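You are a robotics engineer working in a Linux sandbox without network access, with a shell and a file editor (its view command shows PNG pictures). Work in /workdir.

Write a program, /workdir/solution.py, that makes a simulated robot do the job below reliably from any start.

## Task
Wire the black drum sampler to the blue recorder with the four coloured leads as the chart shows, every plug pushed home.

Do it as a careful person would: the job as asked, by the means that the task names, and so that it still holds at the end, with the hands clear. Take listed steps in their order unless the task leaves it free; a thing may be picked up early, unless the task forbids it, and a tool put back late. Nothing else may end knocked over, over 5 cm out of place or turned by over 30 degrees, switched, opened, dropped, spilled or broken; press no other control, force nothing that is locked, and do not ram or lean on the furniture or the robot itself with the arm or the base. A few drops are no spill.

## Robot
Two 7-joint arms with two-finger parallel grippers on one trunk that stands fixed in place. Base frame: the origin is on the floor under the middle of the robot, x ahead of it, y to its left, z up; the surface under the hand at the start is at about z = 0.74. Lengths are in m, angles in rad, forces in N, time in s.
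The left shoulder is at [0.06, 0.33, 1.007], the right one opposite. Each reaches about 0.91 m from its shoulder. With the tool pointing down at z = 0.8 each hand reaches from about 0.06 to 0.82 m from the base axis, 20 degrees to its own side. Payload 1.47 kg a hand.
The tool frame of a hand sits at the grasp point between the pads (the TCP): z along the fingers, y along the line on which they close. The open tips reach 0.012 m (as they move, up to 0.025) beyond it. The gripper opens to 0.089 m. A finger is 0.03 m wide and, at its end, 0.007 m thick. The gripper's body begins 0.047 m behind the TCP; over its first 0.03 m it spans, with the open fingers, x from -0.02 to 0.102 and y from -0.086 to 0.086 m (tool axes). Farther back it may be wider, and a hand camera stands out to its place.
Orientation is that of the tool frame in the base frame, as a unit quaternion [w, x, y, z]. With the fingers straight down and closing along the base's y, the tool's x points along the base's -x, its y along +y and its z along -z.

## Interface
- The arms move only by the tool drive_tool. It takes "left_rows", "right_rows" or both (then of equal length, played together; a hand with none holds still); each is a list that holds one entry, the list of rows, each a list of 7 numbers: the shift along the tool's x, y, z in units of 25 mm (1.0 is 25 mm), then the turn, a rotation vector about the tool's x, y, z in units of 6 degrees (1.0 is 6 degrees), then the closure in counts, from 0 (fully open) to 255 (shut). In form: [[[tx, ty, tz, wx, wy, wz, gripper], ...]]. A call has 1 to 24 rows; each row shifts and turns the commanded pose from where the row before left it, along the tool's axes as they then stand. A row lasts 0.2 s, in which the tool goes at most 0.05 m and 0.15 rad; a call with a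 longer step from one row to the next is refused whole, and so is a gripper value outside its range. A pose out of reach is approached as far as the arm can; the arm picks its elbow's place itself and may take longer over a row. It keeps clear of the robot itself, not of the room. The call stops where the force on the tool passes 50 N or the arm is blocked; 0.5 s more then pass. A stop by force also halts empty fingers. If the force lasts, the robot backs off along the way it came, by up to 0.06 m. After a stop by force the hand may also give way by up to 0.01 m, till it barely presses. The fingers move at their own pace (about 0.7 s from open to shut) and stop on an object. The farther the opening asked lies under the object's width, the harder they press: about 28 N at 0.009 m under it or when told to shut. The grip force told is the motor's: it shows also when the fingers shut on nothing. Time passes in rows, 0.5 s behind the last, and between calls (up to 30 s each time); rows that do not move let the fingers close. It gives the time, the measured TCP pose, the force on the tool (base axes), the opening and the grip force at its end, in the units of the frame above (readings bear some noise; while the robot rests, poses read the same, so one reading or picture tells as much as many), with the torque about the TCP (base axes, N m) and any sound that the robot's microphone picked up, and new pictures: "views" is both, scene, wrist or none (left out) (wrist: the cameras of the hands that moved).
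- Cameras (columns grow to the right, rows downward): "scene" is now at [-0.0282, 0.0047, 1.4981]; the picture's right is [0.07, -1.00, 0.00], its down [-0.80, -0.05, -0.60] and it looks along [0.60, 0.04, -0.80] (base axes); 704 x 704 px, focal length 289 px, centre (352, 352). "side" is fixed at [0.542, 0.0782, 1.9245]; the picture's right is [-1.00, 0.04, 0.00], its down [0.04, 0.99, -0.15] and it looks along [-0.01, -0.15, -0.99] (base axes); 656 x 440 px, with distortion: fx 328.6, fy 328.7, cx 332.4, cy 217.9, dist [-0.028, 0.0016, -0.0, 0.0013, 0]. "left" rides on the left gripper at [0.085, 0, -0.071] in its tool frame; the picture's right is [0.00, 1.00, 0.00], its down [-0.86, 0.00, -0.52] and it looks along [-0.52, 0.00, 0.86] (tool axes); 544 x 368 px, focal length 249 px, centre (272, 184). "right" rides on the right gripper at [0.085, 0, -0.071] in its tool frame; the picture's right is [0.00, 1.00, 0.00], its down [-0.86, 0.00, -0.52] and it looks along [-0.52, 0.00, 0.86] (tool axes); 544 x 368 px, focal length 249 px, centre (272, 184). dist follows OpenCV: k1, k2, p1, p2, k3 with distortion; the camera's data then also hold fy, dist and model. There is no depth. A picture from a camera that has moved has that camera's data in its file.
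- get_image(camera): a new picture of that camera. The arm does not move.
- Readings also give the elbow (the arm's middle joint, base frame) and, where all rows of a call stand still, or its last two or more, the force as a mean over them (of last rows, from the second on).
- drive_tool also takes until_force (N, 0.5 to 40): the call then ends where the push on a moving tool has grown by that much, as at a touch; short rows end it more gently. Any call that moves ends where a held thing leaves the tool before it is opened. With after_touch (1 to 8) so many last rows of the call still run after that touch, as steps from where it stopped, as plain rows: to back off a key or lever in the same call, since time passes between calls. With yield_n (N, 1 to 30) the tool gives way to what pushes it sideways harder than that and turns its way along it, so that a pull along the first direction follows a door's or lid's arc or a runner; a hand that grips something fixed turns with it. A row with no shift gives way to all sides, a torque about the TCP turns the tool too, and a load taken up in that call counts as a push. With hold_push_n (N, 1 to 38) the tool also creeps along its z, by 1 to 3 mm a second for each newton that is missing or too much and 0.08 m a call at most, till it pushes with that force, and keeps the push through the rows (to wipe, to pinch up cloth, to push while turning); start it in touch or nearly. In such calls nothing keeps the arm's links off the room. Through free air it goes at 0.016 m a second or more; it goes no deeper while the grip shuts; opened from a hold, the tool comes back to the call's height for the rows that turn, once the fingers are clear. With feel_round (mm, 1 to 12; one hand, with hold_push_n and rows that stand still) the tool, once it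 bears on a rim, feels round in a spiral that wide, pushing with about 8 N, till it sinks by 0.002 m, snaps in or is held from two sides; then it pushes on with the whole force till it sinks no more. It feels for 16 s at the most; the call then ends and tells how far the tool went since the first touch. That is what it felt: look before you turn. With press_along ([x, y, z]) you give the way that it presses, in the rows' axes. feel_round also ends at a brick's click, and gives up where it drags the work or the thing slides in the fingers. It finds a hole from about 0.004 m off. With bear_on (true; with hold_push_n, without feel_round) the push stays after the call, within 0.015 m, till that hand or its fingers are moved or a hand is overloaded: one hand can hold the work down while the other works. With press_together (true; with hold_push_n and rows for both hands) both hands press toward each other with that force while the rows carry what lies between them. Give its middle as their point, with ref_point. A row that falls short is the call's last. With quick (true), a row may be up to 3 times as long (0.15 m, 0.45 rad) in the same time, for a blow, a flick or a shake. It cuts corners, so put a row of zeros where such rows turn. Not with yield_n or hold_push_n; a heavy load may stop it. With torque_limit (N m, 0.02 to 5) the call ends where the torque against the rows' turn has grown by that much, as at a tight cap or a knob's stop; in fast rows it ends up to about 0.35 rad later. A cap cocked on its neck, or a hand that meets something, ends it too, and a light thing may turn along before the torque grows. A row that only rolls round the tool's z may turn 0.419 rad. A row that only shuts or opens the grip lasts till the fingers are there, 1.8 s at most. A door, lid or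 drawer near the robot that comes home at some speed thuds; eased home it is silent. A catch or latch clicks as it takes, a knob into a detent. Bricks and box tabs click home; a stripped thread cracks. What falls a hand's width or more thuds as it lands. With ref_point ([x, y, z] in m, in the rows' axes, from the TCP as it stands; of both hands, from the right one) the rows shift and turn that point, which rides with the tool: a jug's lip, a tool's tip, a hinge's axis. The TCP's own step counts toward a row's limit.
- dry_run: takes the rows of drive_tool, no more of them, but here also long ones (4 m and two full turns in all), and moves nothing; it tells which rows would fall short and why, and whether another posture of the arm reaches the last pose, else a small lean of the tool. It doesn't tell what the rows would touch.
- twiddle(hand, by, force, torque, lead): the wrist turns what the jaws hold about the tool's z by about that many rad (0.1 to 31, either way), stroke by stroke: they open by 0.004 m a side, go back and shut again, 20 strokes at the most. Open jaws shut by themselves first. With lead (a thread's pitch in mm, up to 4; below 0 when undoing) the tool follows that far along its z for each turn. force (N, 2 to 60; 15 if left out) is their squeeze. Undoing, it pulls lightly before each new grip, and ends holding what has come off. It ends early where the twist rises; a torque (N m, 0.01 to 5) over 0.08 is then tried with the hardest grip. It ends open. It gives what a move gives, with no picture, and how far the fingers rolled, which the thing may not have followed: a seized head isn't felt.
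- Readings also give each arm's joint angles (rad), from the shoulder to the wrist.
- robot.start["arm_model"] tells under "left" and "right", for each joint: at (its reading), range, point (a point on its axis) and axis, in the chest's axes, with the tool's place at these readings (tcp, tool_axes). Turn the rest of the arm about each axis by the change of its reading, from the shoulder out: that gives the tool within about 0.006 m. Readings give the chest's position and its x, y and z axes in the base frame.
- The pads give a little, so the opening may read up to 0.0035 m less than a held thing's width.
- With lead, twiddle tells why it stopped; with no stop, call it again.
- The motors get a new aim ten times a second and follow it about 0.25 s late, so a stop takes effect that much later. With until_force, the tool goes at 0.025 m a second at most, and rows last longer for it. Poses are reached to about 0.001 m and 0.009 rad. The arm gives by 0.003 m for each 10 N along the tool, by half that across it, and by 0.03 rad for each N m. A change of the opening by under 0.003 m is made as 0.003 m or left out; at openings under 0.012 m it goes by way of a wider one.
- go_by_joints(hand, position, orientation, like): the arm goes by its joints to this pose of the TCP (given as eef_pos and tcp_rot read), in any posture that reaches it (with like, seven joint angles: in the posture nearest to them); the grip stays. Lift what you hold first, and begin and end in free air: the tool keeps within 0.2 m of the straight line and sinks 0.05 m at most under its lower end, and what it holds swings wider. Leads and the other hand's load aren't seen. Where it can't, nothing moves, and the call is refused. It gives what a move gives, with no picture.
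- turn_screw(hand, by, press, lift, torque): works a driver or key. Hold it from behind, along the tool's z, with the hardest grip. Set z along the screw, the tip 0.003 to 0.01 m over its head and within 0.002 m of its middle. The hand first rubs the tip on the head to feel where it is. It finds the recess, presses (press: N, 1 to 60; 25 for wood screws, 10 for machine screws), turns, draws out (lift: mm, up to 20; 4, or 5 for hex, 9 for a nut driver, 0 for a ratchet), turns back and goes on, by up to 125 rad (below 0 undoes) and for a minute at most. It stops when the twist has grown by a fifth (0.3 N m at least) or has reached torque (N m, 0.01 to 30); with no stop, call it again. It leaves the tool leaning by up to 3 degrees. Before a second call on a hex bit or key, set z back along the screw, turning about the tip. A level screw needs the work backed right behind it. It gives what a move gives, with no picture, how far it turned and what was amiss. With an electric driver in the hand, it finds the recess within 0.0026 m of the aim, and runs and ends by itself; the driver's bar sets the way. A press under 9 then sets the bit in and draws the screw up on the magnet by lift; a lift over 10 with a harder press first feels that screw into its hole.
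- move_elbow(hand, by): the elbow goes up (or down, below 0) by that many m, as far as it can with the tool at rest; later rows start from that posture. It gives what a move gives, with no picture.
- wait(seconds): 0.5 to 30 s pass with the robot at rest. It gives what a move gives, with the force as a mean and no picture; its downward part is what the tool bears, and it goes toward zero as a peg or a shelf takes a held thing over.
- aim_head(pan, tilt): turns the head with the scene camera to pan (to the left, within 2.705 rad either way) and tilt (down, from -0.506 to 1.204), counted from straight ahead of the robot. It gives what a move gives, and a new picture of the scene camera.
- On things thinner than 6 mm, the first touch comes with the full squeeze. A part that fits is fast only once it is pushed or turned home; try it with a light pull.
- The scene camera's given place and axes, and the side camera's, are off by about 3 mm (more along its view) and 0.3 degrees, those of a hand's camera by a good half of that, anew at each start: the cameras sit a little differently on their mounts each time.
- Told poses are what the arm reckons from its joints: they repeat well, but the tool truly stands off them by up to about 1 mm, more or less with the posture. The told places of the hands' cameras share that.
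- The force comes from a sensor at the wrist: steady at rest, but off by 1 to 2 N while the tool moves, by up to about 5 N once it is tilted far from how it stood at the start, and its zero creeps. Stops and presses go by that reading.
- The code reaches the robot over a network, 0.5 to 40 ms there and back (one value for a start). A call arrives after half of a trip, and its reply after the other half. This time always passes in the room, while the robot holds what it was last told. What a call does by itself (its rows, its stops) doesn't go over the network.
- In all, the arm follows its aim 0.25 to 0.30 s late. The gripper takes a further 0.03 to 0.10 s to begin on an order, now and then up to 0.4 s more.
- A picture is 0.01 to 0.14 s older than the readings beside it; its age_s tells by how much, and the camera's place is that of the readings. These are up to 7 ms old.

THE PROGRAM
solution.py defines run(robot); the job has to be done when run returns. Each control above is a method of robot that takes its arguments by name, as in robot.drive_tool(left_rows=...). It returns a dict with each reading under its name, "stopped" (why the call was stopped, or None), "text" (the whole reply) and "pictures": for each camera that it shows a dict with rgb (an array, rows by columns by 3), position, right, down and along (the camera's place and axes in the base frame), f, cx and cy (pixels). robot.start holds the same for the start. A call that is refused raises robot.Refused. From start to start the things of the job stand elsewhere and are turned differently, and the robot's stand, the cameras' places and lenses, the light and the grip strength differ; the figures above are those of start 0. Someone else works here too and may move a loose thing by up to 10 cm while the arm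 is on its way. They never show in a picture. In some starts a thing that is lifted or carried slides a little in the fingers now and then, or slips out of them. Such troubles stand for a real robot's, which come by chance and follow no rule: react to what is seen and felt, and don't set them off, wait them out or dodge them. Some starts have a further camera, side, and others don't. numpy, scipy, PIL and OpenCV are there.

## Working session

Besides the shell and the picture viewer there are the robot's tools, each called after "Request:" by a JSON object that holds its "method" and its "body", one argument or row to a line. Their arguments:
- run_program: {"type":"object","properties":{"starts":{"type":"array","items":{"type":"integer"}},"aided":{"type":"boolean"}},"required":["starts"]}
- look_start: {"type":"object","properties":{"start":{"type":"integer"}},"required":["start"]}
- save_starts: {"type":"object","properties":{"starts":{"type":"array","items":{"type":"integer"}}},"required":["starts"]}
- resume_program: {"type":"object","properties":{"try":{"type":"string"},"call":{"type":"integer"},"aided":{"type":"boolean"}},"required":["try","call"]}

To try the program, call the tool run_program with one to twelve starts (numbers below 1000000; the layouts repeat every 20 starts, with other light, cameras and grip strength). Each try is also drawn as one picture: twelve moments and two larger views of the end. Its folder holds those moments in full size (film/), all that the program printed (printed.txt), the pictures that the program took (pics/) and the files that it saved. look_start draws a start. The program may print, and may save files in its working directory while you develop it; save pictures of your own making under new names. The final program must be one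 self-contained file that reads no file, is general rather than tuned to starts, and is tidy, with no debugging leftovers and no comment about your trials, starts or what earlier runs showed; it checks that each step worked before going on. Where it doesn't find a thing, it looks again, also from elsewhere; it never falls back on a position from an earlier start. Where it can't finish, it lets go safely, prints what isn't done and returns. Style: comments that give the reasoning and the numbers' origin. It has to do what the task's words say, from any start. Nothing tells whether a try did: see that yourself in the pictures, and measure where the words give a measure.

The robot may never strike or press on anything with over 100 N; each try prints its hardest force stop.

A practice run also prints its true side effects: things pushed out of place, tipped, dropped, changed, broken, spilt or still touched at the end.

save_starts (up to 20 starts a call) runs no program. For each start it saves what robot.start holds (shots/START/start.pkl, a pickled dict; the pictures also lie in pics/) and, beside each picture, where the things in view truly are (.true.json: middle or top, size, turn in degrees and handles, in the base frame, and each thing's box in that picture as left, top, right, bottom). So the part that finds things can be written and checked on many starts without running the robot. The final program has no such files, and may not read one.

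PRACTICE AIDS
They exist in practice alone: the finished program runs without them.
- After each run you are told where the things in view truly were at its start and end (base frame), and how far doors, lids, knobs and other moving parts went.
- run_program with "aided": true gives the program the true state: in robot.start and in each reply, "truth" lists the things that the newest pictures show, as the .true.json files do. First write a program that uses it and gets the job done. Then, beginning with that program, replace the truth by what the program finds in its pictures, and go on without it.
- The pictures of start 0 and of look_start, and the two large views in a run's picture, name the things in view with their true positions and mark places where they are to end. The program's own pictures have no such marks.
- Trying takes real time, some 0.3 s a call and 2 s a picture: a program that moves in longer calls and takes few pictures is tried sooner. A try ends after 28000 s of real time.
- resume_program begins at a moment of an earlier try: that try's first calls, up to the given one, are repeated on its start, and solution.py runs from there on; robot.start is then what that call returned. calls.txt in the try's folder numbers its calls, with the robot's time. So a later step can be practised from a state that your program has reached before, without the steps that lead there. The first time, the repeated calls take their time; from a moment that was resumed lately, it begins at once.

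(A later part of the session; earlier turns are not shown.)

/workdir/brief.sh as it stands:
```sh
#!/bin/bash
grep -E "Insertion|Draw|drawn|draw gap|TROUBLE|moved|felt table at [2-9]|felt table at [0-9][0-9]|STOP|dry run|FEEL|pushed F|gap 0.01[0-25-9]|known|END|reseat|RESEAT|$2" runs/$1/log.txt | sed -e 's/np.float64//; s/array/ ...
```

Request:
{"method": "resume_program", "body": {
  "try": "015_start10",
  "call": 230,
  "aided": true
}}

```text
start 10: the program ran to its end; ended at 1425 s after 822 calls; force stops 0; side effects: none; picture: runs/019_start10/film.png
truly, at the start (base frame, m): red lead middle [0.53, 0.584, 0.737]; red plug middle [0.672, 0.543, 0.747], turned -118.0 degrees; red plug middle [0.645, 0.494, 0.747], turned -119.0 degrees; yellow lead middle [0.486, -0.222, 0.742]; yellow plug middle [0.607, -0.139, 0.747], turned -67.0 degrees; yellow plug middle [0.629, -0.19, 0.747], turned -67.0 degrees; green lead middle [0.62, 0.396, 0.743]; green plug middle [0.764, 0.423, 0.747], turned -90.0 degrees; green plug middle [0.764, 0.367, 0.747], turned -90.0 degrees; white lead middle [0.759, -0.26, 0.743]; white plug middle [0.853, -0.146, 0.747], turned -50.0 degrees; white plug middle [0.888, -0.189, 0.747], turned -50.0 degrees
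truly, at the end (base frame, m): red lead middle [0.499, 0.345, 0.711]; red plug middle [0.441, 0.373, 0.502], turned 37.0 degrees; red plug middle [0.683, 0.265, 0.785], turned -90.0 degrees; yellow lead middle [0.568, 0.151, 0.76]; yellow plug middle [0.683, 0.055, 0.785], turned -90.0 degrees; yellow plug middle [0.683, 0.225, 0.785], turned -90.0 degrees; green lead middle [0.58, 0.058, 0.766]; green plug middle [0.683, -0.065, 0.785], turned -89.0 degrees; green plug middle [0.683, 0.185, 0.785], turned -89.0 degrees; white lead middle [0.562, 0.105, 0.771]; white plug middle [0.683, 0.145, 0.785], turned -89.0 degrees; white plug middle [0.683, 0.015, 0.785], turned -90.0 degrees; black pickup middle [0.566, -0.56, 0.755], turned -90.0 degrees; gold pickup middle [0.566, -0.65, 0.755], turned -90.0 degrees; pickup ring middle [0.676, -0.56, 0.744], turned -90.0 degrees; pickup ring middle [0.676, -0.65, 0.744], turned -90.0 degrees
Not done: the red lead is not in the recorder.
Not sure: the green plug at the recorder was not seen to be home.
```

```bash
cd /workdir && ./brief.sh 018_start5 "inspect|HOOK|PRESS|aim|pushed" | cut -c1-140; echo;  ./brief.sh 019_start10 "inspect|HOOK|PRESS|pressed" | cut -c1-140; ls runs/018_start5/pics | wc -l; head -3 runs/018_start5/calls.txt
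```

```text
 571.6 #21 known [2, 0, 0, 0]
 588.1 #31 TROUBLE no way was found to take the plug
 592.4 #34 white sampler Draw h right at [-0.065 -0.057] -0.56 skew 0.35 pitch 0 along -0.131 
 597.8 #36   moved
 601.8 #39 TROUBLE no way was found to take the plug
 605.9 #42 white sampler Draw h right at [-0.065 -0.056] -0.55 skew 3.14 pitch 0 along -0.135 
 611.4 #44   moved
 613.9 #48 white sampler Draw h right at [-0.067 -0.056] -0.55 along -0.072 
 625.8 #56   draw gap 0.0033
 636.4 #57   drawn True 0.0036 expect [ 0.056 -0.224]
 645.1 #60   HOOKED [ 0.449 -0.203  0.839] [-0.1  1.5 -2.1]
 655.4 #68 white sampler Draw h right at [-0.047 -0.064] -0.49 along -0.086 
 670.3 #77   felt table at 4.7 True
 672.0 #79   draw gap 0.0036
 687.6 #80   drawn False 0.0036 expect [ 0.037 -0.354]
 714.3 #99 white sampler Draw d left at [-0.107 -0.148] 1.8 along -0.032 
 728.1 #107   felt table at 3.5 True
 729.8 #109   draw gap 0.0036
 734.8 #110   drawn False 0.0036 expect [-0.095 -0.187]
 758.0 #121 white sampler Draw d left at [-0.086 -0.145] 1.6 along -0.032 
 772.3 #130   felt table at 4.5 True
 774.0 #132   draw gap 0.0033
 779.0 #133   drawn False 0.0033 expect [-0.084 -0.185]
 799.3 #142 white sampler Draw d right at [-0.08  -0.159] 1.59 skew 3.14 pitch 0 along -0.032 
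 810.8 #148   felt table at 5.2 True
 812.5 #150   draw gap 0.0033
 815.1 #151   drawn False 0.0033 expect [-0.079 -0.199]
 833.3 #161 white sampler Draw d left at [-0.059 -0.147] 1.22 along -0.032 
 846.9 #168   felt table at 4.9 True
 848.6 #170   draw gap 0.0033
 853.6 #171   drawn False 0.0033 expect [-0.076 -0.183]
 874.4 #180 white sampler Ins i right at [-0.084 -0.165] 1.35 skew -0.4 pitch 0.14 along 0.024 0.0
 917.0 #195 TROUBLE the right hand did not get where it should: stopped in row 8 (right hand): the force on the tool changed by as much as w
 933.3 #204 white sampler Draw d right at [-0.067 -0.138] 0.99 along -0.030 
 942.1 #210   felt table at 6.3 True
 943.8 #212   draw gap 0.0036
 948.8 #213   drawn False 0.0036 expect [-0.095 -0.167]
 964.1 #219 red sampler Ins i left at [0.072 0.292] 0.24 along 0.024 0.0
 998.9 #237   aim [0.2 0.7 0.3] [0.  1.5 0.8]
1013.5 #250   pushed True 31.7
1023.0 #259 red recorder Ins i left at [0.037 0.385] 0.35 along 0.024 0.0
1071.2 #274   aim [0.2 1.2 0.1] [0.  1.2 1. ]
1085.8 #287   pushed True 32.2
1097.7 #296 white sampler Draw d right at [-0.088 -0.136] 2.28 skew 3.14 pitch 0 along 0.067 
1112.0 #307   draw gap 0.006
1117.0 #308   drawn False 0.0063 expect [-0.127 -0.143]
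1131.9 #316 white sampler Draw d right at [-0.126 -0.138] 2.45 skew 3.14 pitch 0 along 0.024 
1144.9 #326   draw gap 0.0135
1149.9 #327   drawn False 0.0135 expect [-0.153 -0.111]
1169.8 #337 white sampler Ins i left at [-0.149 -0.107] 2.09 skew -0.2 pitch 0 along 0.024 0.0
1202.8 #355   aim [-0.4  0.   0.3] [0.  1.2 1.5]
1219.2 #370   pushed True 33.0
1231.2 #378 inspect sampler {'r': -1.3, 'y': -1.8, 'g': -1.6, 'w': -2.0}
1240.0 #383 inspect recorder {'r': -0.4, 'y': 0.4, 'g': 1.4, 'w': -0.4}
1241.8 #386 inspect recorder {'y': -0.2, 'g': 0.8, 'w': -0.7}
1245.5 #388 END

 389.4 #21 known [0, 0, 0, 2]
 472.5 #95 red recorder Draw h left at [-0.197  0.165] -3.14 along 0.051 
 485.4 #105   draw gap 0.0031
 496.9 #106   drawn True 0.0031 expect [-0.063  0.339]
 506.7 #109   HOOKED [0.59  0.409 0.864] [ 0.5 -3.5 -1.8]
 594.3 #191 red recorder Draw h left at [-0.197  0.165] -3.14 along 0.059 
 608.2 #202   draw gap 0.0037
 616.1 #203   drawn False 0.0037 expect [-0.061  0.266]
 624.1 #206   HOOKED [0.599 0.457 0.861] [ 0.1 -4.  -1.4]
 714.3 #288 red recorder Draw h left at [-0.197  0.165] -3.14 skew -0.35 pitch 0 along 0.060 
 727.1 #298   draw gap 0.0037
 734.5 #299   drawn False 0.0037 expect [-0.06   0.234]
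 747.0 #305   dry run fails
 747.0 #306   dry run fails
 747.0 #307   dry run fails
 747.0 #308   dry run fails
 747.0 #309   dry run fails
 747.0 #310 white recorder Draw d right at [ 0.194 -0.293] 0.62 skew -0.35 pitch 0.14 along -0.111 
 762.6 #320   draw gap 0.0037
 766.5 #321   drawn False 0.0037 expect [ 0.141 -0.338]
 783.4 #332   dry run fails
 783.4 #333   dry run fails
 783.4 #334   dry run fails
 783.4 #335 white recorder Draw d right at [ 0.157 -0.359] 0.57 skew -0.35 pitch 0.14 along -0.032 
 798.6 #345   draw gap 0.0037
 801.3 #346   drawn False 0.0037 expect [ 0.139 -0.395]
 812.4 #354 white recorder Ins i right at [ 0.153 -0.416] 0.13 skew 0 pitch 0.28 along 0.024 0.0
 883.0 #393 white sampler Ins i right at [-0.084 -0.205] -0.93 along 0.024 0.5
1027.5 #509 red recorder Draw h left at [-0.197  0.165] -3.14 along 0.052 
1038.5 #517   draw gap 0.0031
1046.7 #518   drawn True 0.0031 expect [-0.065  0.274]
1053.9 #521   HOOKED [0.598 0.44  0.843] [ 0.3 -4.2 -1.5]
1139.6 #603 red recorder Draw h left at [-0.197  0.165] -3.14 along 0.056 
1152.2 #612   draw gap 0.0037
1159.2 #613   drawn False 0.0037 expect [-0.064  0.23 ]
1252.1 #695 red recorder Draw h left at [-0.197  0.165] -3.14 along 0.052 
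1265.1 #705   draw gap 0.0031
1272.3 #706   drawn False 0.0031 expect [-0.068  0.251]
1284.7 #713 inspect sampler {'r': 0.1, 'y': -0.1, 'g': 0.4, 'w': -1.3}
1293.4 #718 inspect recorder {'y': 0.8, 'g': 0.6, 'w': -1.5}
1295.3 #721 inspect recorder {'y': -0.8, 'g': 0.5, 'w': -1.5}
1302.4 #726   PRESS HOME green recorder 0.0019207564160287766 gap 0.0071
1320.7 #743   pressed 0.0019000000000001186
1332.5 #750 inspect sampler {'r': 0.4, 'y': -0.1, 'g': 0.6, 'w': -1.3}
1343.3 #756 inspect recorder {'y': 0.6, 'g': 0.1, 'w': -1.4}
1345.2 #759 inspect recorder {'y': -0.7, 'g': 0.5, 'w': -1.7}
1351.7 #763   PRESS HOME green recorder 0.0021737471783295353 gap 0.0068
1368.8 #779   pressed 0.0020000000000001076
1379.4 #786 inspect sampler {'r': 0.1, 'y': -0.4, 'g': -0.4, 'w': -1.5}
1390.3 #792 inspect recorder {'y': -1.7, 'g': 0.6, 'w': -1.5}
1392.2 #795 inspect recorder {'y': -0.8, 'g': 0.2, 'w': -2.0}
1401.1 #802   PRESS HOME green recorder 0.002154887892376646 gap 0.0071
1418.2 #818   pressed 0.0021000000000000966
1425.3 #822 END
88
1 1.0 s drive_tool
2 5.3 s go_by_joints
3 6.2 s drive_tool
```

```bash
cd /workdir && ls && wc -l src/*.py dev.py && cat build.sh exp.sh && cat src/a_head.py src/b_view.py
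```

```text
base.py
brief.sh
build.sh
dev.py
exp.sh
geo.py
kin.py
mont.py
pic.py
pics
runs
shots
solution.py
src
start0
sub.py
sv
t_boxes.py
t_cord.py
t_diff.py
t_hand.py
t_layouts.py
t_ortho.py
t_plan.py
t_plugs.py
t_show.py
t_strip.py
tmp
   68 src/a_head.py
   66 src/b_view.py
  185 src/c_boxes.py
   62 src/d_shapes.py
  167 src/e_plugs.py
   52 src/e_view_in_hand.py
  137 src/f_hand.py
  250 src/g_plan.py
  539 src/h_job.py
   42 dev.py
 1568 total
#!/bin/bash
cd /workdir; cat src/*.py > solution.py; [ "$1" = final ] || cat dev.py >> solution.py; python3 -c "import ast;ast.parse(open('/workdir/solution.py').read())"
#!/bin/bash
# exp.sh file: solution = src + dev hooks + experiment's run()
cd /workdir; cat src/*.py dev.py $1 > solution.py; python3 -c "import ast;ast.parse(open('/workdir/solution.py').read())"
"""Wires the drum sampler to the recorder with four leads, as the chart on the table shows.

The head camera finds the recorder; the hand cameras then measure the jacks and read the chart.
Each plug is found on the table, gripped by its barrel, measured in the fingers, pushed into its
jack until it stands against the panel, and checked.  A plug that can't be gripped where it lies
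is first drawn into the open by its cord.  Lengths are in m, angles in rad, forces in N.
"""
import itertools
from collections import namedtuple

import cv2
import numpy as np
from scipy import ndimage
from scipy.optimize import least_squares
from scipy.spatial import ConvexHull
from scipy.spatial.transform import Rotation

# ---------------------------------------------------------------------------------------------
# Sizes of the things.  The table's height is the task's; the rest was measured in the hand
# cameras' pictures and by touch.
TABLE_Z = 0.74
JACK_Z = TABLE_Z + 0.045        # the jacks' axes
JACK_PITCH = 0.040
RING_R, HOLE_R = 0.0085, 0.004  # the bright ring round a jack, and the dark disc in it
BOX_WIDTH, BOX_DEPTH, BOX_TOP = 0.170, 0.092, TABLE_Z + 0.082
BOX_SPACING = 0.21              # middle to middle; only used to aim the first look
CHART_WIDTH, CHART_HEIGHT, CHART_LEAN = 0.42, 0.265, 0.45
BAR_LENGTH = 0.203

# A plug, along its axis from the tail where the cord leaves it: black strain relief, coloured
# barrel, metal pin.
RELIEF_END, BARREL_END, PLUG_LENGTH = 0.013, 0.047, 0.076
PIN_LENGTH = PLUG_LENGTH - BARREL_END
BARREL_MIDDLE = (RELIEF_END + BARREL_END) / 2
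BARREL_R, PIN_R, CORD_R = 0.007, 0.0032, 0.002
CORD_LENGTH, CORD_STEP = 0.42, 0.008
PLUG_Z = TABLE_Z + BARREL_R     # axis of a plug that lies on the table
BOXES = ("sampler", "recorder")
COLOURS = ("red", "yellow", "green", "white")
TINT_RANGE = {"red": (0.08, 0.35), "yellow": (0.12, 0.4), "green": (0.05, 0.25)}
PAINT = {"red": (1, -1, 0), "yellow": (1, 0, -1), "green": (-1, 1, 0), "white": (1, 0, 0)}
PLUG_SCORE = 0.42

TIP_Z = 0.0247                  # the nearly shut fingertips beyond the TCP, felt on the table
FINGER_HALF = 0.016
SAFE_Z = BOX_TOP + 0.085

X, Y, Z = np.eye(3)


def heading(yaw):
    """The level unit vector at this angle from the base's x."""
    return np.array([np.cos(yaw), np.sin(yaw), 0.0])


def bearing(vector):
    return np.arctan2(vector[1], vector[0])


def wrap(angle):
    return (angle + np.pi) % (2 * np.pi) - np.pi


def ramp(value, low, high):
    """0 at low and beyond, 1 at high and beyond, a straight line between."""
    return np.clip((value - low) / (high - low), 0.0, 1.0)


# ---------------------------------------------------------------------------------------------
# Pictures

class View:
    """A picture with its camera's place, white-balanced on the grey table."""

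    def __init__(self, picture):
        self.position = np.array(picture["position"], float)
        self.axes = np.array([picture[k] for k in ("right", "down", "along")], float)
        self.f = picture["f"]
        self.centre = np.array([picture["cx"], picture["cy"]]) - 0.5
        self.rgb = picture["rgb"].astype(np.float32)
        self.rgb /= self._cast()

    def _cast(self):
        """The commonest tint among the well-lit pixels: that of the table, walls and chart."""
        pixels = cv2.blur(self.rgb, (5, 5))[::4, ::4].reshape(-1, 3) + 1
        pixels = pixels[(pixels[:, 1] > 0.7 * np.median(pixels[:, 1])) & (pixels.max(1) < 250)]
        if len(pixels) == 0:
            return np.ones(3, np.float32)
        tint = np.log(pixels / pixels[:, 1:2])
        middle = np.zeros(3)
        for reach in (0.45, 0.25, 0.15):
            near = np.linalg.norm(tint - middle, axis=1) < reach
            if near.any():
                middle = np.median(tint[near], axis=0)
        return np.exp(middle).astype(np.float32)

    def project(self, points):
        local = (np.asarray(points) - self.position) @ self.axes.T
        return self.centre + self.f * local[..., :2] / np.maximum(local[..., 2:], 1e-3)

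    def on_level(self, pixels, z):
        """Where the rays of these pixels meet the level plane at z."""
        flat = (np.asarray(pixels, float) - self.centre) / self.f
        rays = flat @ self.axes[:2] + self.axes[2]
        return self.position + rays * (z - self.position[2]) / rays[..., 2:]

    def sees(self, points):
        pixels = self.project(points)
        return np.all((pixels > 1) & (pixels < np.array(self.rgb.shape[1::-1]) - 2), axis=-1)

    def sample(self, points):
        """The colours seen at these points (any array of them)."""
        pixels = self.project(points).astype(np.float32)
        grid = pixels if pixels.ndim == 3 else pixels.reshape(1, -1, 2)
        colours = cv2.remap(self.rgb, grid, None, cv2.INTER_LINEAR, borderMode=cv2.BORDER_REPLICATE)
        return colours.reshape(*pixels.shape[:-1], 3)


def plane_grid(middle, across, down, width, height, step):
    """Points of a rectangle in space, as the rows and columns of a straightened picture."""
    u = np.arange(-width / 2, width / 2 + step / 2, step)
    v = np.arange(-height / 2, height / 2 + step / 2, step)
    return middle + u[None, :, None] * across + v[:, None, None] * down


def tints(rgb):
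    """How red, yellow, green and blue each colour is: about 0 for grey, 0.3 to 0.7 for a lead."""
    red, green, blue = np.moveaxis(rgb, -1, 0) / (rgb.max(-1) + 12.0)
    return {"red": red - green - np.abs(green - blue),
            "yellow": green - blue - 1.5 * np.maximum(np.abs(red - green - 0.15) - 0.12, 0.0),
            "green": green - np.maximum(red, blue),
            "blue": blue - red}
```

```bash
cd /workdir && cat src/h_job.py
```

```text
# ---------------------------------------------------------------------------------------------
# The job

SNAG = 8             # ends a carry; the force reads up to 2 N off in motion, and more as the tool leans
MOST_PUSH = 42       # plugs of this kind take 9 to 25 N; the robot itself stops at 50 N
MOST_SETBACKS = 14   # for one lead


def holds_barrel(hand):
    """The pads give less than 1 mm on a barrel; a cord beside it adds 4 mm, and the relief is 6 mm thinner."""
    return abs(hand.gap - 2 * BARREL_R) < 0.002


class Job:
    def __init__(self, robot):
        self.robot = robot
        self.hands = [Hand(robot, "left"), Hand(robot, "right")]
        self.bench = Bench(self.hands)
        self.setbacks = dict.fromkeys(COLOURS, 0)
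        self.last_seen = {}      # by colour: where to begin looking for a plug
        self.draws = 0           # since a plug was last carried
        self.failed = []         # plans whose grip went wrong
        self.seated = {}         # by (colour, box): the hand that put the plug in, and its pose for a plug at home

    # -- moving about

    def use(self, hand):
        """Only one hand is over the table at a time."""
        for other in self.hands:
            if other is not hand:
                other.go_to_rest()

    def travel(self, hand, pose):
        self.use(hand)
        hand.move(*self.bench.route(hand.pose, pose))

    def can_go(self, hand, *path):
        """Whether a hand reaches these poses; if not from its present posture, then from its rest."""
        self.use(hand)
        while not hand.reaches(self.bench.route(hand.pose, path[0]) + list(path[1:])):
            if hand.resting:
                return False
            hand.go_to_rest()
        return True

    def visit(self, hand, pose):
        """Goes to a pose to look from; False if the hand can't."""
        if not self.can_go(hand, pose):
            return False
        try:
            self.travel(hand, pose)
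        except Trouble:
            return False
        return True

    def look_down(self, hand, spot, height, turn=0.0):
        """Brings a hand over a spot.  Its picture then shows about 0.1 before and behind it, clear of the fingers."""
        spot = np.array([*spot[:2], height])
        yaw = hand.side * (max(hand.side * bearing(spot - hand.shoulder), 0) + turn)
        # Where the hand can't get over the spot, it looks at it from farther back.
        for pitch, back in ((-0.15, 0.0), (0.15, 0.08), (0.35, 0.16)):
            pose = spot - back * heading(yaw), tool_rotation(yaw, pitch)
            if hand.may_reach(pose) and clearance([pose], LOOK_GAP, self.bench.solids) > 0.03 and self.visit(hand, pose):
                hand.open_to(LOOK_GAP)
                return True
        return False

    # -- the boxes and the chart

    def locate_boxes(self):
        for pan, tilt in ((0.0, 0.85), (-0.4, 0.85), (0.4, 0.85), (0.0, 0.6), (0.0, 1.1)):
            recorder = find_recorder(View(self.robot.aim_head(pan=pan, tilt=tilt)["pictures"]["scene"]))
            if recorder is not None:
                return recorder + BOX_SPACING / 2 * Y
        raise Trouble("the recorder was not found")

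    def measure_panels(self, hand):
        """Fits both panels to two or more of this hand's pictures; returns the writing on them."""
        bench = self.bench
        sightings = {box: [] for box in BOXES}
        places = (0.09, 0.07, 0.115), (0.09, -0.07, 0.115), (0.12, 0.11, 0.13), (0.12, -0.11, 0.13), (0.07, 0.0, 0.10)
        for back, aside, up in places:
            if all(sightings.values()) and len({view for seen in sightings.values() for view, _ in seen}) >= 2:
                break
            if self.visit(hand, (bench.middle + (-back, hand.side * aside, up), tool_rotation(0, 0.35))):
                view = hand.look()
                for box, pixels in find_jack_rows(view, bench.middle).items():
                    sightings[box].append((view, pixels))
        if not all(sightings.values()):
            raise Trouble("the jacks were not found")
        panels = bench.panels[hand] = {box: fit_panel(seen) for box, seen in sightings.items()}
        bench.middle = np.mean([panel.middle for panel in panels.values()], axis=0)
        return {box: panel_labels(min((view for view, _ in sightings[box]),
                                      key=lambda view: abs(view.position[1] - panel.middle[1])), panel)
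                for box, panel in panels.items()}

    def survey(self):
        bench = self.bench
        for hand in self.hands:
            hand.go_to_rest()
        bench.middle = self.locate_boxes()
        writings = [self.measure_panels(hand) for hand in self.hands[::-1]]
        # The chart stands behind the sampler; the hand looks over the box's top.
        places = (0.10, 0.0, 0.295, 0.75), (0.07, -0.05, 0.25, 0.85), (0.14, 0.05, 0.25, 0.9), (0.14, -0.1, 0.3, 0.75)
        for hand, (back, aside, up, pitch) in itertools.product(self.hands, places):
            sampler = bench.panels[hand]["sampler"]
            if not self.visit(hand, (sampler.middle + (-back, aside, up), tool_rotation(0, pitch))):
                continue
            view = hand.look()
            for labels in writings[::-1]:
                chart = read_chart(view, sampler.middle + (0.215, 0, 0.12), labels)
                if chart:
                    bench.wiring, bars = chart
                    bench.solids = [*map(box_solid, bench.panels[hand].values()), chart_solid(bars, sampler.yaw)]
                    return
        raise Trouble("the chart could not be read")

    # -- finding plugs

    def search(self, hand, spot, height=0.98, turn=0.0):
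        """Looks for plugs round a spot; returns the picture's map, or None."""
        return self.bench.update(hand) if self.look_down(hand, spot, height, turn) else None

    def find(self, colour):
        """The loose plugs of a lead.  Looks round for them, the second time from lower down and askew."""
        bench = self.bench
        likely = self.last_seen.get(colour, bench.middle)
        looks = [(bench.nearer_first(likely)[0], likely)] if colour in self.last_seen else []
        for hand in bench.nearer_first(likely):
            spots = [bench.middle + (x, hand.side * y, 0)
                     for x, y in ((-0.14, 0.17), (-0.10, 0.38), (0.05, 0.27), (0.15, 0.38), (-0.14, 0.0))]
            looks += [(hand, spot) for spot in sorted(spots, key=lambda spot: np.linalg.norm(spot - likely))]
        for count, ((height, turn), (hand, spot)) in enumerate(itertools.product(((0.98, 0.0), (0.92, 0.7)), looks)):
            # After three looks one plug will do: its hidden mate may well come out when it is moved.
            if len(bench.known(colour)) >= (len(bench.open_boxes(colour)) if count < 3 else 1):
                break
            self.search(hand, spot, height, turn)
        if bench.known(colour):
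            return bench.known(colour)
        # The plug is buried, or hangs over the table's edge.  Its cord has to do, from the other end on.
        self.setbacks[colour] += 2
        anchor = bench.anchor(colour)
        table = None if anchor is None else self.search(bench.nearer_first(anchor)[0], anchor - 0.08 * X)
        if table is None:
            raise Trouble("no plug was found")
        return [Plug(colour, anchor - 0.15 * X, np.pi, table)]

    def look_closely(self, plan):
        """Goes over a planned grip and looks again: things get moved, and cords drag each other along.

        Returns the point to grip and the tool's pose for it.
        """
        bench, grip, colour = self.bench, plan.grip, plan.plug.colour
        self.travel(grip.hand, shifted(plan.path[0], HOVER * Z))
        grip.hand.open_to(LOOK_GAP)
        table = bench.update(grip.hand)
        self.last_seen[colour] = plan.plug.middle
        bench.loose = [p for p in bench.loose if p is not plan.plug]
        if grip.radius == CORD_R:
            point, yaw, others = table.cord_near(colour, plan.point, plan.yaw), plan.yaw, []
        else:
            plug = next((p for p in bench.loose if p.table is table and p.colour == colour
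                         and np.linalg.norm(p.middle - plan.plug.middle) < 0.02 and abs(wrap(p.yaw - plan.yaw)) < 0.25), None)
            if plug is None:
                raise Moved
            check_plug(plug)
            point, yaw, others = plug.at(PIN_AT if grip.radius == PIN_R else GRIP_AT), plug.yaw, bench.other_plugs(plug)
        # Less room is asked than in planning, so that a millimetre doesn't upset the plan.
        if point is None or not bench.fits(grip, [grip.pose(point, yaw)], others, 0.002, -0.004):
            raise Moved
        planned = bench.clutter(grip, colour, plan.plug.table, plan.point, plan.yaw)
        log("  clutter", round(planned, 3), round(bench.clutter(grip, colour, table, point, yaw), 3))
        if planned <= CLEAR < bench.clutter(grip, colour, table, point, yaw) - 0.02:
            self.failed.append(plan)
            raise Moved
        # From here on, both plugs of the lead get moved.
        bench.loose = [p for p in bench.loose if p.colour != colour]
        return point, grip.pose(point, yaw)

    # -- gripping

    def pinch(self, grip, pose, highest):
        """Comes down round something, feels for the table and shuts the fingers just over it.

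        They may come to stand this high at most.  Returns how high they stood.
        """
        hand = grip.hand
        hand.open_to(grip.gap)
        hand.move(shifted(pose, HOVER * Z), shifted(pose, 0.021 * Z), step=0.02)
        hand.settle(shifted(pose, 0.021 * Z))
        hand.feel(-0.016 * Z, 3, 0.004)
        if not hand.stopped:
            hand.feel(-0.012 * Z, 2.5, 0.0008)
        felt = hand.pose[0][2] - pose[0][2]
        log("  felt table at", round(felt * 1000, 1), bool(hand.stopped))
        if not hand.stopped or felt > highest:
            raise Trouble("the fingers did not get down to the table")
        hand.move(shifted(hand.pose, grip.radius / 7 * Z))
        hand.open_to(0.0)
        return felt

    def let_go(self, hand):
        """Opens no more than it must, and rises.  A cord that has caught on a finger gets slack to drop off."""
        if hand.closure == 255:
            hand.open_to(max(hand.gap + 0.01, 0.024))
        for gap in (0.05, 0.01, 0.07):
            if hand.pose[0][2] < SAFE_Z:
                hand.feel((SAFE_Z + 0.002 - hand.pose[0][2]) * Z, 5, 0.01)
            if hand.pose[0][2] >= SAFE_Z:
                break
            log("  HOOKED", hand.pose[0], hand.force)
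            hand.feel((-0.02, np.clip(self.bench.middle[1] - hand.pose[0][1], -0.03, 0.03), -0.02), 5, 0.01)
            hand.open_to(gap)

    def put_back(self, hand, trail):
        """Lays a held plug down where it was taken from, going back the way it came."""
        for pose in trail[::-1]:
            if hand.gap > 0.0015:
                hand.drive(hand.rows([pose], 0.02, 0.12), until_force=SNAG)
                if hand.stopped:
                    break
        if hand.gap > 0.0015:
            hand.feel((trail[0][0][2] - 0.002 - hand.pose[0][2]) * Z, 3, 0.004)

    # -- drawing a plug into the open

    def draw_out(self, plan):
        hand = plan.grip.hand
        _, pose = self.look_closely(plan)
        self.failed.append(plan)
        # For this it will do if a finger stands on another cord.
        self.pinch(plan.grip, pose, 0.007)
        log("  draw gap", hand.gap)
        if hand.gap < 0.0015:
            raise Trouble("the fingers shut on nothing")
        offset = hand.pose[0] - plan.path[0][0]
        hand.drive(hand.rows([shifted(pose, offset) for pose in plan.path[1:3]], 0.02, 0.1), until_force=5)
        log("  drawn", bool(hand.stopped), hand.gap, "expect", plan.end[:2] - self.bench.middle[:2])
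        if not hand.stopped:
            self.failed.clear()
            self.last_seen[plan.plug.colour] = plan.end
        hand.feel((pose[0][2] + 0.004 - hand.pose[0][2]) * Z, 3, 0.004)
        self.let_go(hand)

    # -- putting a plug in

    def aim(self, hand, hold, colour, jack, yaw):
        """Checks in a picture how the plug sits in the fingers, and sets its pin before the ring."""
        view, (tail, forward), aside = hand.look(), hold.plug(hand.pose), hand.pose[1][:, 1]
        seen = measure_plug(view, tail, forward, aside, colour)
        ring = ring_over_pin(view, jack, yaw)
        record(hand, "ready", hold, colour, view)
        log("  aim", None if seen is None else (np.array(seen) * 1000).round(1), None if ring is None else ((ring - jack) * 1000).round(1))
        if seen is None:
            raise Trouble("the plug doesn't show in the fingers")
        slide, stretch, offset = seen
        # The camera's own error makes up to 4 mm of either.
        if abs(slide) > 0.008 or abs(stretch) > 0.0055:
            raise Trouble("the plug has slid in the fingers")
        if ring is not None:
            # Plug and ring lie in one picture, so the camera's error drops out of their distance.
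            error = (ring - tail - PLUG_LENGTH * forward) @ aside - offset
            log("  correction", round(error * 1000, 1))
            hand.settle(shifted(hand.pose, np.clip(error, -0.004, 0.004) * aside))

    def press(self, hand, way, done, unloaded):
        """Pushes in short steps till the plug snaps home; or else, at the most push or when done(push)
        says so, eases off again.  Tells whether it snapped.

        The arm bends under the push and would wedge the pin, so each step also gives way to the
        load across the jack, at about the arm's own 3 N a millimetre.
        """
        def push():
            return (unloaded - hand.force) @ way

        def step(length):
            across = hand.force - unloaded + push() * way
            log("      push %.1f" % push(), across.round(1), (hand.pose[0] * 1000).round(1))
            return hand.drive(hand.rows([shifted(hand.pose, length * way + across / 3000)], 0.002, 1))

        for _ in range(25):
            if push() > MOST_PUSH or done(push()):
                break
            if step(0.003):
                # On till the barrel bears on the panel; at that stop the hand gives way by itself.
                hand.feel(0.012 * way, 6, 0.0015)
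                return True
        for _ in range(10):
            if push() > 4:
                step(-0.004)
        return False

    def push_in(self, hand, hold, jack, yaw):
        """Pushes the held plug into its jack; tells whether it snapped home."""
        way, ready, unloaded = heading(yaw), hand.pose, hand.force

        def depth():
            tail, forward = hold.plug(hand.pose)
            return (tail + PLUG_LENGTH * forward - jack) @ way

        def done(push):
            # The depth is good to 4 mm, and the first 17 mm of a jack take under 8 N.  At 6 mm past
            # home the fingers have slid along the barrel and are about to meet the panel.
            return (push > 12 and depth() < 0.007) or depth() > PIN_LENGTH + 0.006

        hand.feel((READY + 0.012) * way, 5, 0.002)
        snapped = self.press(hand, way, done, unloaded)
        if not snapped and depth() < 0.007:
            log("  FEEL ROUND", round(depth() * 1000, 1))
            snapped = hand.drive([[0, 0, 0, 0, 0, 0, hand.closure]] * 4, hold_push_n=10, feel_round=4,
                                 press_along=(hand.pose[1].T @ way).tolist()) or self.press(hand, way, done, unloaded)
        log("  pushed", snapped, round(depth() * 1000, 1))
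        if not snapped and depth() < 0.014:
            hand.move(ready, step=0.005)
            raise Trouble("the pin did not find the jack")
        return snapped

    def withdraw(self, hand):
        """Leaves a plug in its jack: opens less than the jacks' pitch allows, and backs away."""
        hand.open_to(0.024)
        hand.move(shifted(hand.pose, -0.035 * hand.pose[1][:, 2]), step=0.02)

    def put_in(self, plan):
        bench, hand, colour = self.bench, plan.grip.hand, plan.plug.colour
        point, pose = self.look_closely(plan)
        self.failed.append(plan)
        # The arm's reckoning is good to 1 mm; a cord under a finger makes 4 mm.
        felt = self.pinch(plan.grip, pose, 0.0025)
        log("  gap", hand.gap)
        if not holds_barrel(hand):
            raise Trouble("the fingers did not shut on the barrel alone")
        self.draws, self.failed = 0, []
        hold = Hold(plan.grip.pitch, hand.pose, np.array([*point[:2], PLUG_Z + felt]))
        jack, yaw = bench.jack(hand, colour, plan.box)
        trail = [hand.pose]
        try:
            for pose in bench.carry_path(hand, hand.pose, hold, colour, plan.box, plan.roll):
                hand.move(pose, until_force=SNAG)
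                trail.append(pose)
                if not holds_barrel(hand):
                    raise Trouble("the plug has slipped")
            hand.settle(trail[-1])
            self.aim(hand, hold, colour, jack, yaw)
            ready = hand.pose
            snapped = self.push_in(hand, hold, jack, yaw)
        except Trouble:
            if hand.gap < 0.0015:
                self.last_seen[colour] = hand.pose[0]
            self.put_back(hand, trail)
            raise
        bench.home.add((colour, plan.box))
        # The cord draws the other plug back with it, about as far as the panels.
        self.last_seen[colour] = np.array([min(point[0], bench.middle[0]), point[1], PLUG_Z])
        self.seated[colour, plan.box] = hand, shifted(ready, (READY + PIN_LENGTH) * heading(yaw))
        self.withdraw(hand)
        if not snapped:
            self.press_home(colour, plan.box, 0.008)

    # -- making sure

    def press_home(self, colour, box, out):
        """Presses a plug that stands out by about so much.  The fingers shut on its relief and bear on
        the barrel's shoulder, so nothing rests on their friction."""
        bench, (hand, home) = self.bench, self.seated[colour, box]
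        way = heading(bench.jack(hand, colour, box)[1])
        behind = GRIP_AT - RELIEF_END + FINGER_HALF
        pose = shifted(home, -(behind + out + 0.003) * way)
        above = shifted(pose, -0.04 * pose[1][:, 2])
        self.travel(hand, above)
        hand.open_to(0.024)
        hand.settle(above)
        hand.move(pose, until_force=5)
        hand.open_to(0.0)
        for _ in range(2):
            if holds_barrel(hand):
                hand.open_to(0.024)
                hand.move(shifted(hand.pose, -0.012 * way), step=0.005)
                hand.open_to(0.0)
        log("  PRESS HOME", colour, box, out, "gap", hand.gap)
        if hand.gap < 0.0015:
            bench.home.remove((colour, box))
            self.last_seen[colour] = pose[0]
        else:
            # The fingers' place at home is known to 4 mm; farther on they would be riding up the barrel.
            unloaded, limit = hand.force, home[0] - (behind - 0.006) * way
            hand.feel(((limit - hand.pose[0]) @ way) * way, 5, 0.002)
            self.press(hand, way, lambda _: (hand.pose[0] - limit) @ way > 0, unloaded)
            log("  pressed", (hand.pose[0] - limit) @ way + 0.006)
        self.withdraw(hand)

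    def doubtful(self, hand, box):
        """The plugs of a box that aren't seen to be home, with how far they seem to stand out."""
        bench = self.bench
        unsure = {colour: 0.004 for colour in COLOURS if (colour, box) in bench.home}
        colours = list(unsure)
        for height, turn in ((0.93, 0.0), (0.95, 0.4)):
            if not unsure or not self.look_down(hand, bench.panels[hand][box].middle, height, turn):
                continue
            view, out = hand.look(), {}
            for colour in colours:
                jack, yaw = bench.jack(hand, colour, box)
                seen = measure_plug(view, jack - BARREL_END * heading(yaw), heading(yaw), heading(yaw + np.pi / 2), colour)
                if seen is not None:
                    # Of the two edges that are measured, the one that looks worse.
                    out[colour] = abs(seen[1]) / 2 - seen[0]
            # The camera's error, up to 3 mm, is the same for all plugs in the picture.
            bias = np.clip(np.quantile(list(out.values()) or [0], 0.34, method="lower"), -0.003, 0.003)
            log("inspect", box, {c[0]: round(float(v) * 1000, 1) for c, v in out.items()})
            unsure.update({colour: out[colour] - bias for colour in unsure if colour in out})
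            unsure = {colour: far for colour, far in unsure.items() if far > 0.0015}
        return unsure

    # -- the order of things

    def next_plugs(self, colour):
        """The lead's loose plugs, the one to be handled first in front; and the box for it.

        The inner plug goes first, to the nearer box.  The other one then stays out on the open
        table, away from the cords that hang before the boxes.  But a plug that its cord could pull
        over the table's edge doesn't wait, and one that lies among hanging cords does.
        """
        bench = self.bench
        plugs, boxes = self.find(colour), bench.open_boxes(colour)
        side = np.sign(np.mean([p.middle[1] for p in plugs]) - bench.middle[1])
        plugs.sort(key=lambda p: (min(bench.edge_room(p.at(-0.08)), 0.0), bench.among_cords(colour, p.middle),
                                  side * p.middle[1]), reverse=self.draws % 6 >= 3)
        return plugs, boxes[0] if side > 0 else boxes[-1]

    def choose(self, plugs, box):
        """The best plan that hasn't failed already and is in reach; or None."""
        bench = self.bench
        kinds = [[(bench.insertions, CLEAR), (bench.draws, CLEAR)], [(bench.draws, 1)]]
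        # Hauling is for when a second look has shown nothing better.
        if self.setbacks[plugs[0].colour] >= 1:
            kinds += [[(bench.hauls, CLEAR)], [(bench.hauls, 1)], [(bench.insertions, 1)]]
        # What still looks like clutter after four draws may be only glare.
        if self.draws % 5 == 4:
            kinds[0].insert(1, (bench.insertions, 1))
        ways = [(plug, plans, clutter) for kind in kinds for plug in plugs for plans, clutter in kind
                if plug.score or plans == bench.hauls]
        for plug, plans, clutter in ways:
            untried = (plan for plan in plans(plug, box, clutter)
                       if not any(type(plan) is type(f) and np.linalg.norm(plan.point - f.point) < 0.012 for f in self.failed))
            for plan in itertools.islice(untried, 20):
                hand = plan.grip.hand
                if self.can_go(plan.grip.hand, shifted(plan.path[0], HOVER * Z), *plan.path):
                    log(plug.colour, box, type(plan).__name__, plans.__name__[0], clutter, hand.name, "at", plug.middle[:2] - bench.middle[:2], round(plug.yaw, 2), "skew", round(plan.grip.skew, 2), "pitch", plan.grip.pitch, "along %.3f" % ((plan.point - plug.at(0)) @ heading(plug.yaw)), getattr(plan, "roll", ""))
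                    return plan
                log("  dry run fails")
        return None

    def work_on(self, colour):
        """One step with a lead: puts a plug in, or draws it to where that can be done."""
        plugs, box = self.next_plugs(colour)
        plan = self.choose(plugs, box)
        if isinstance(plan, Insertion):
            self.put_in(plan)
            plan.grip.hand.go_to_rest()
        elif plan:
            self.draws += 1
            self.setbacks[colour] += 0.4
            self.draw_out(plan)
        else:
            # Fingers or a box may have hidden its cord: another look, each time from another side.
            plug = plugs[0]
            self.bench.loose = [p for p in self.bench.loose if p is not plug]
            self.last_seen[colour], self.failed = plug.middle, []
            self.search(self.bench.nearer_first(plug.middle)[0], plug.at(-0.04), 0.95, 0.6 * (int(self.setbacks[colour]) % 3))
            raise Trouble("no way was found to take the plug")

    def next_lead(self):
        """A half-done lead first, lest its plug be buried; then from the front and the inside, so that
        no lead is drawn through another."""
        bench = self.bench

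        def rank(colour):
            places = [p.middle[0] + abs(p.middle[1] - bench.middle[1]) for p in bench.known(colour)]
            return self.setbacks[colour] // (MOST_SETBACKS / 2), len(bench.open_boxes(colour)), np.mean(places or [np.inf])

        return min((c for c in COLOURS if bench.open_boxes(c) and self.setbacks[c] < MOST_SETBACKS), key=rank, default=None)

    def recover(self):
        for hand in self.hands:
            if not hand.resting:
                self.let_go(hand)
                hand.go_to_rest()

    def wire(self):
        while colour := self.next_lead():
            try:
                self.work_on(colour)
            except Moved:
                log("  moved")
                self.setbacks[colour] += 0.3
            except Trouble as trouble:
                print(f"{colour} lead: {trouble}; trying again")
                log("TROUBLE", colour, trouble)
                self.setbacks[colour] += 1
                self.recover()

    def make_sure(self):
        """A tug on a cord may have drawn a plug out again.  Presses those in doubt; returns them."""
        unsure = [(colour, box, out) for hand, box in zip(self.hands, BOXES)
                  for colour, out in self.doubtful(hand, box).items()]
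        for plug in unsure:
            try:
                self.press_home(*plug)
            except Trouble as trouble:
                log("TROUBLE", plug, trouble)
                self.recover()
        return unsure

    def run(self):
        bench, unsure = self.bench, []
        try:
            self.survey()
            for hand, x in itertools.product(self.hands, (-0.07, 0.13)):
                self.search(hand, bench.middle + (x, hand.side * 0.33, 0))
            self.last_seen = {plug.colour: plug.middle for plug in bench.loose}
            log("known", [len(bench.known(c)) for c in COLOURS])
            for _ in range(3):
                self.wire()
                unsure = self.make_sure()
                if not unsure:
                    break
        except (Trouble, self.robot.Refused) as trouble:
            print(trouble)
            self.recover()
        for hand in self.hands:
            hand.go_to_rest()
        for colour in COLOURS:
            for box in bench.open_boxes(colour):
                print(f"Not done: the {colour} lead is not in the {box}.")
        for colour, box, _ in unsure:
            print(f"Not sure: the {colour} plug at the {box} was not seen to be home.")


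def run(robot):
    Job(robot).run()
```

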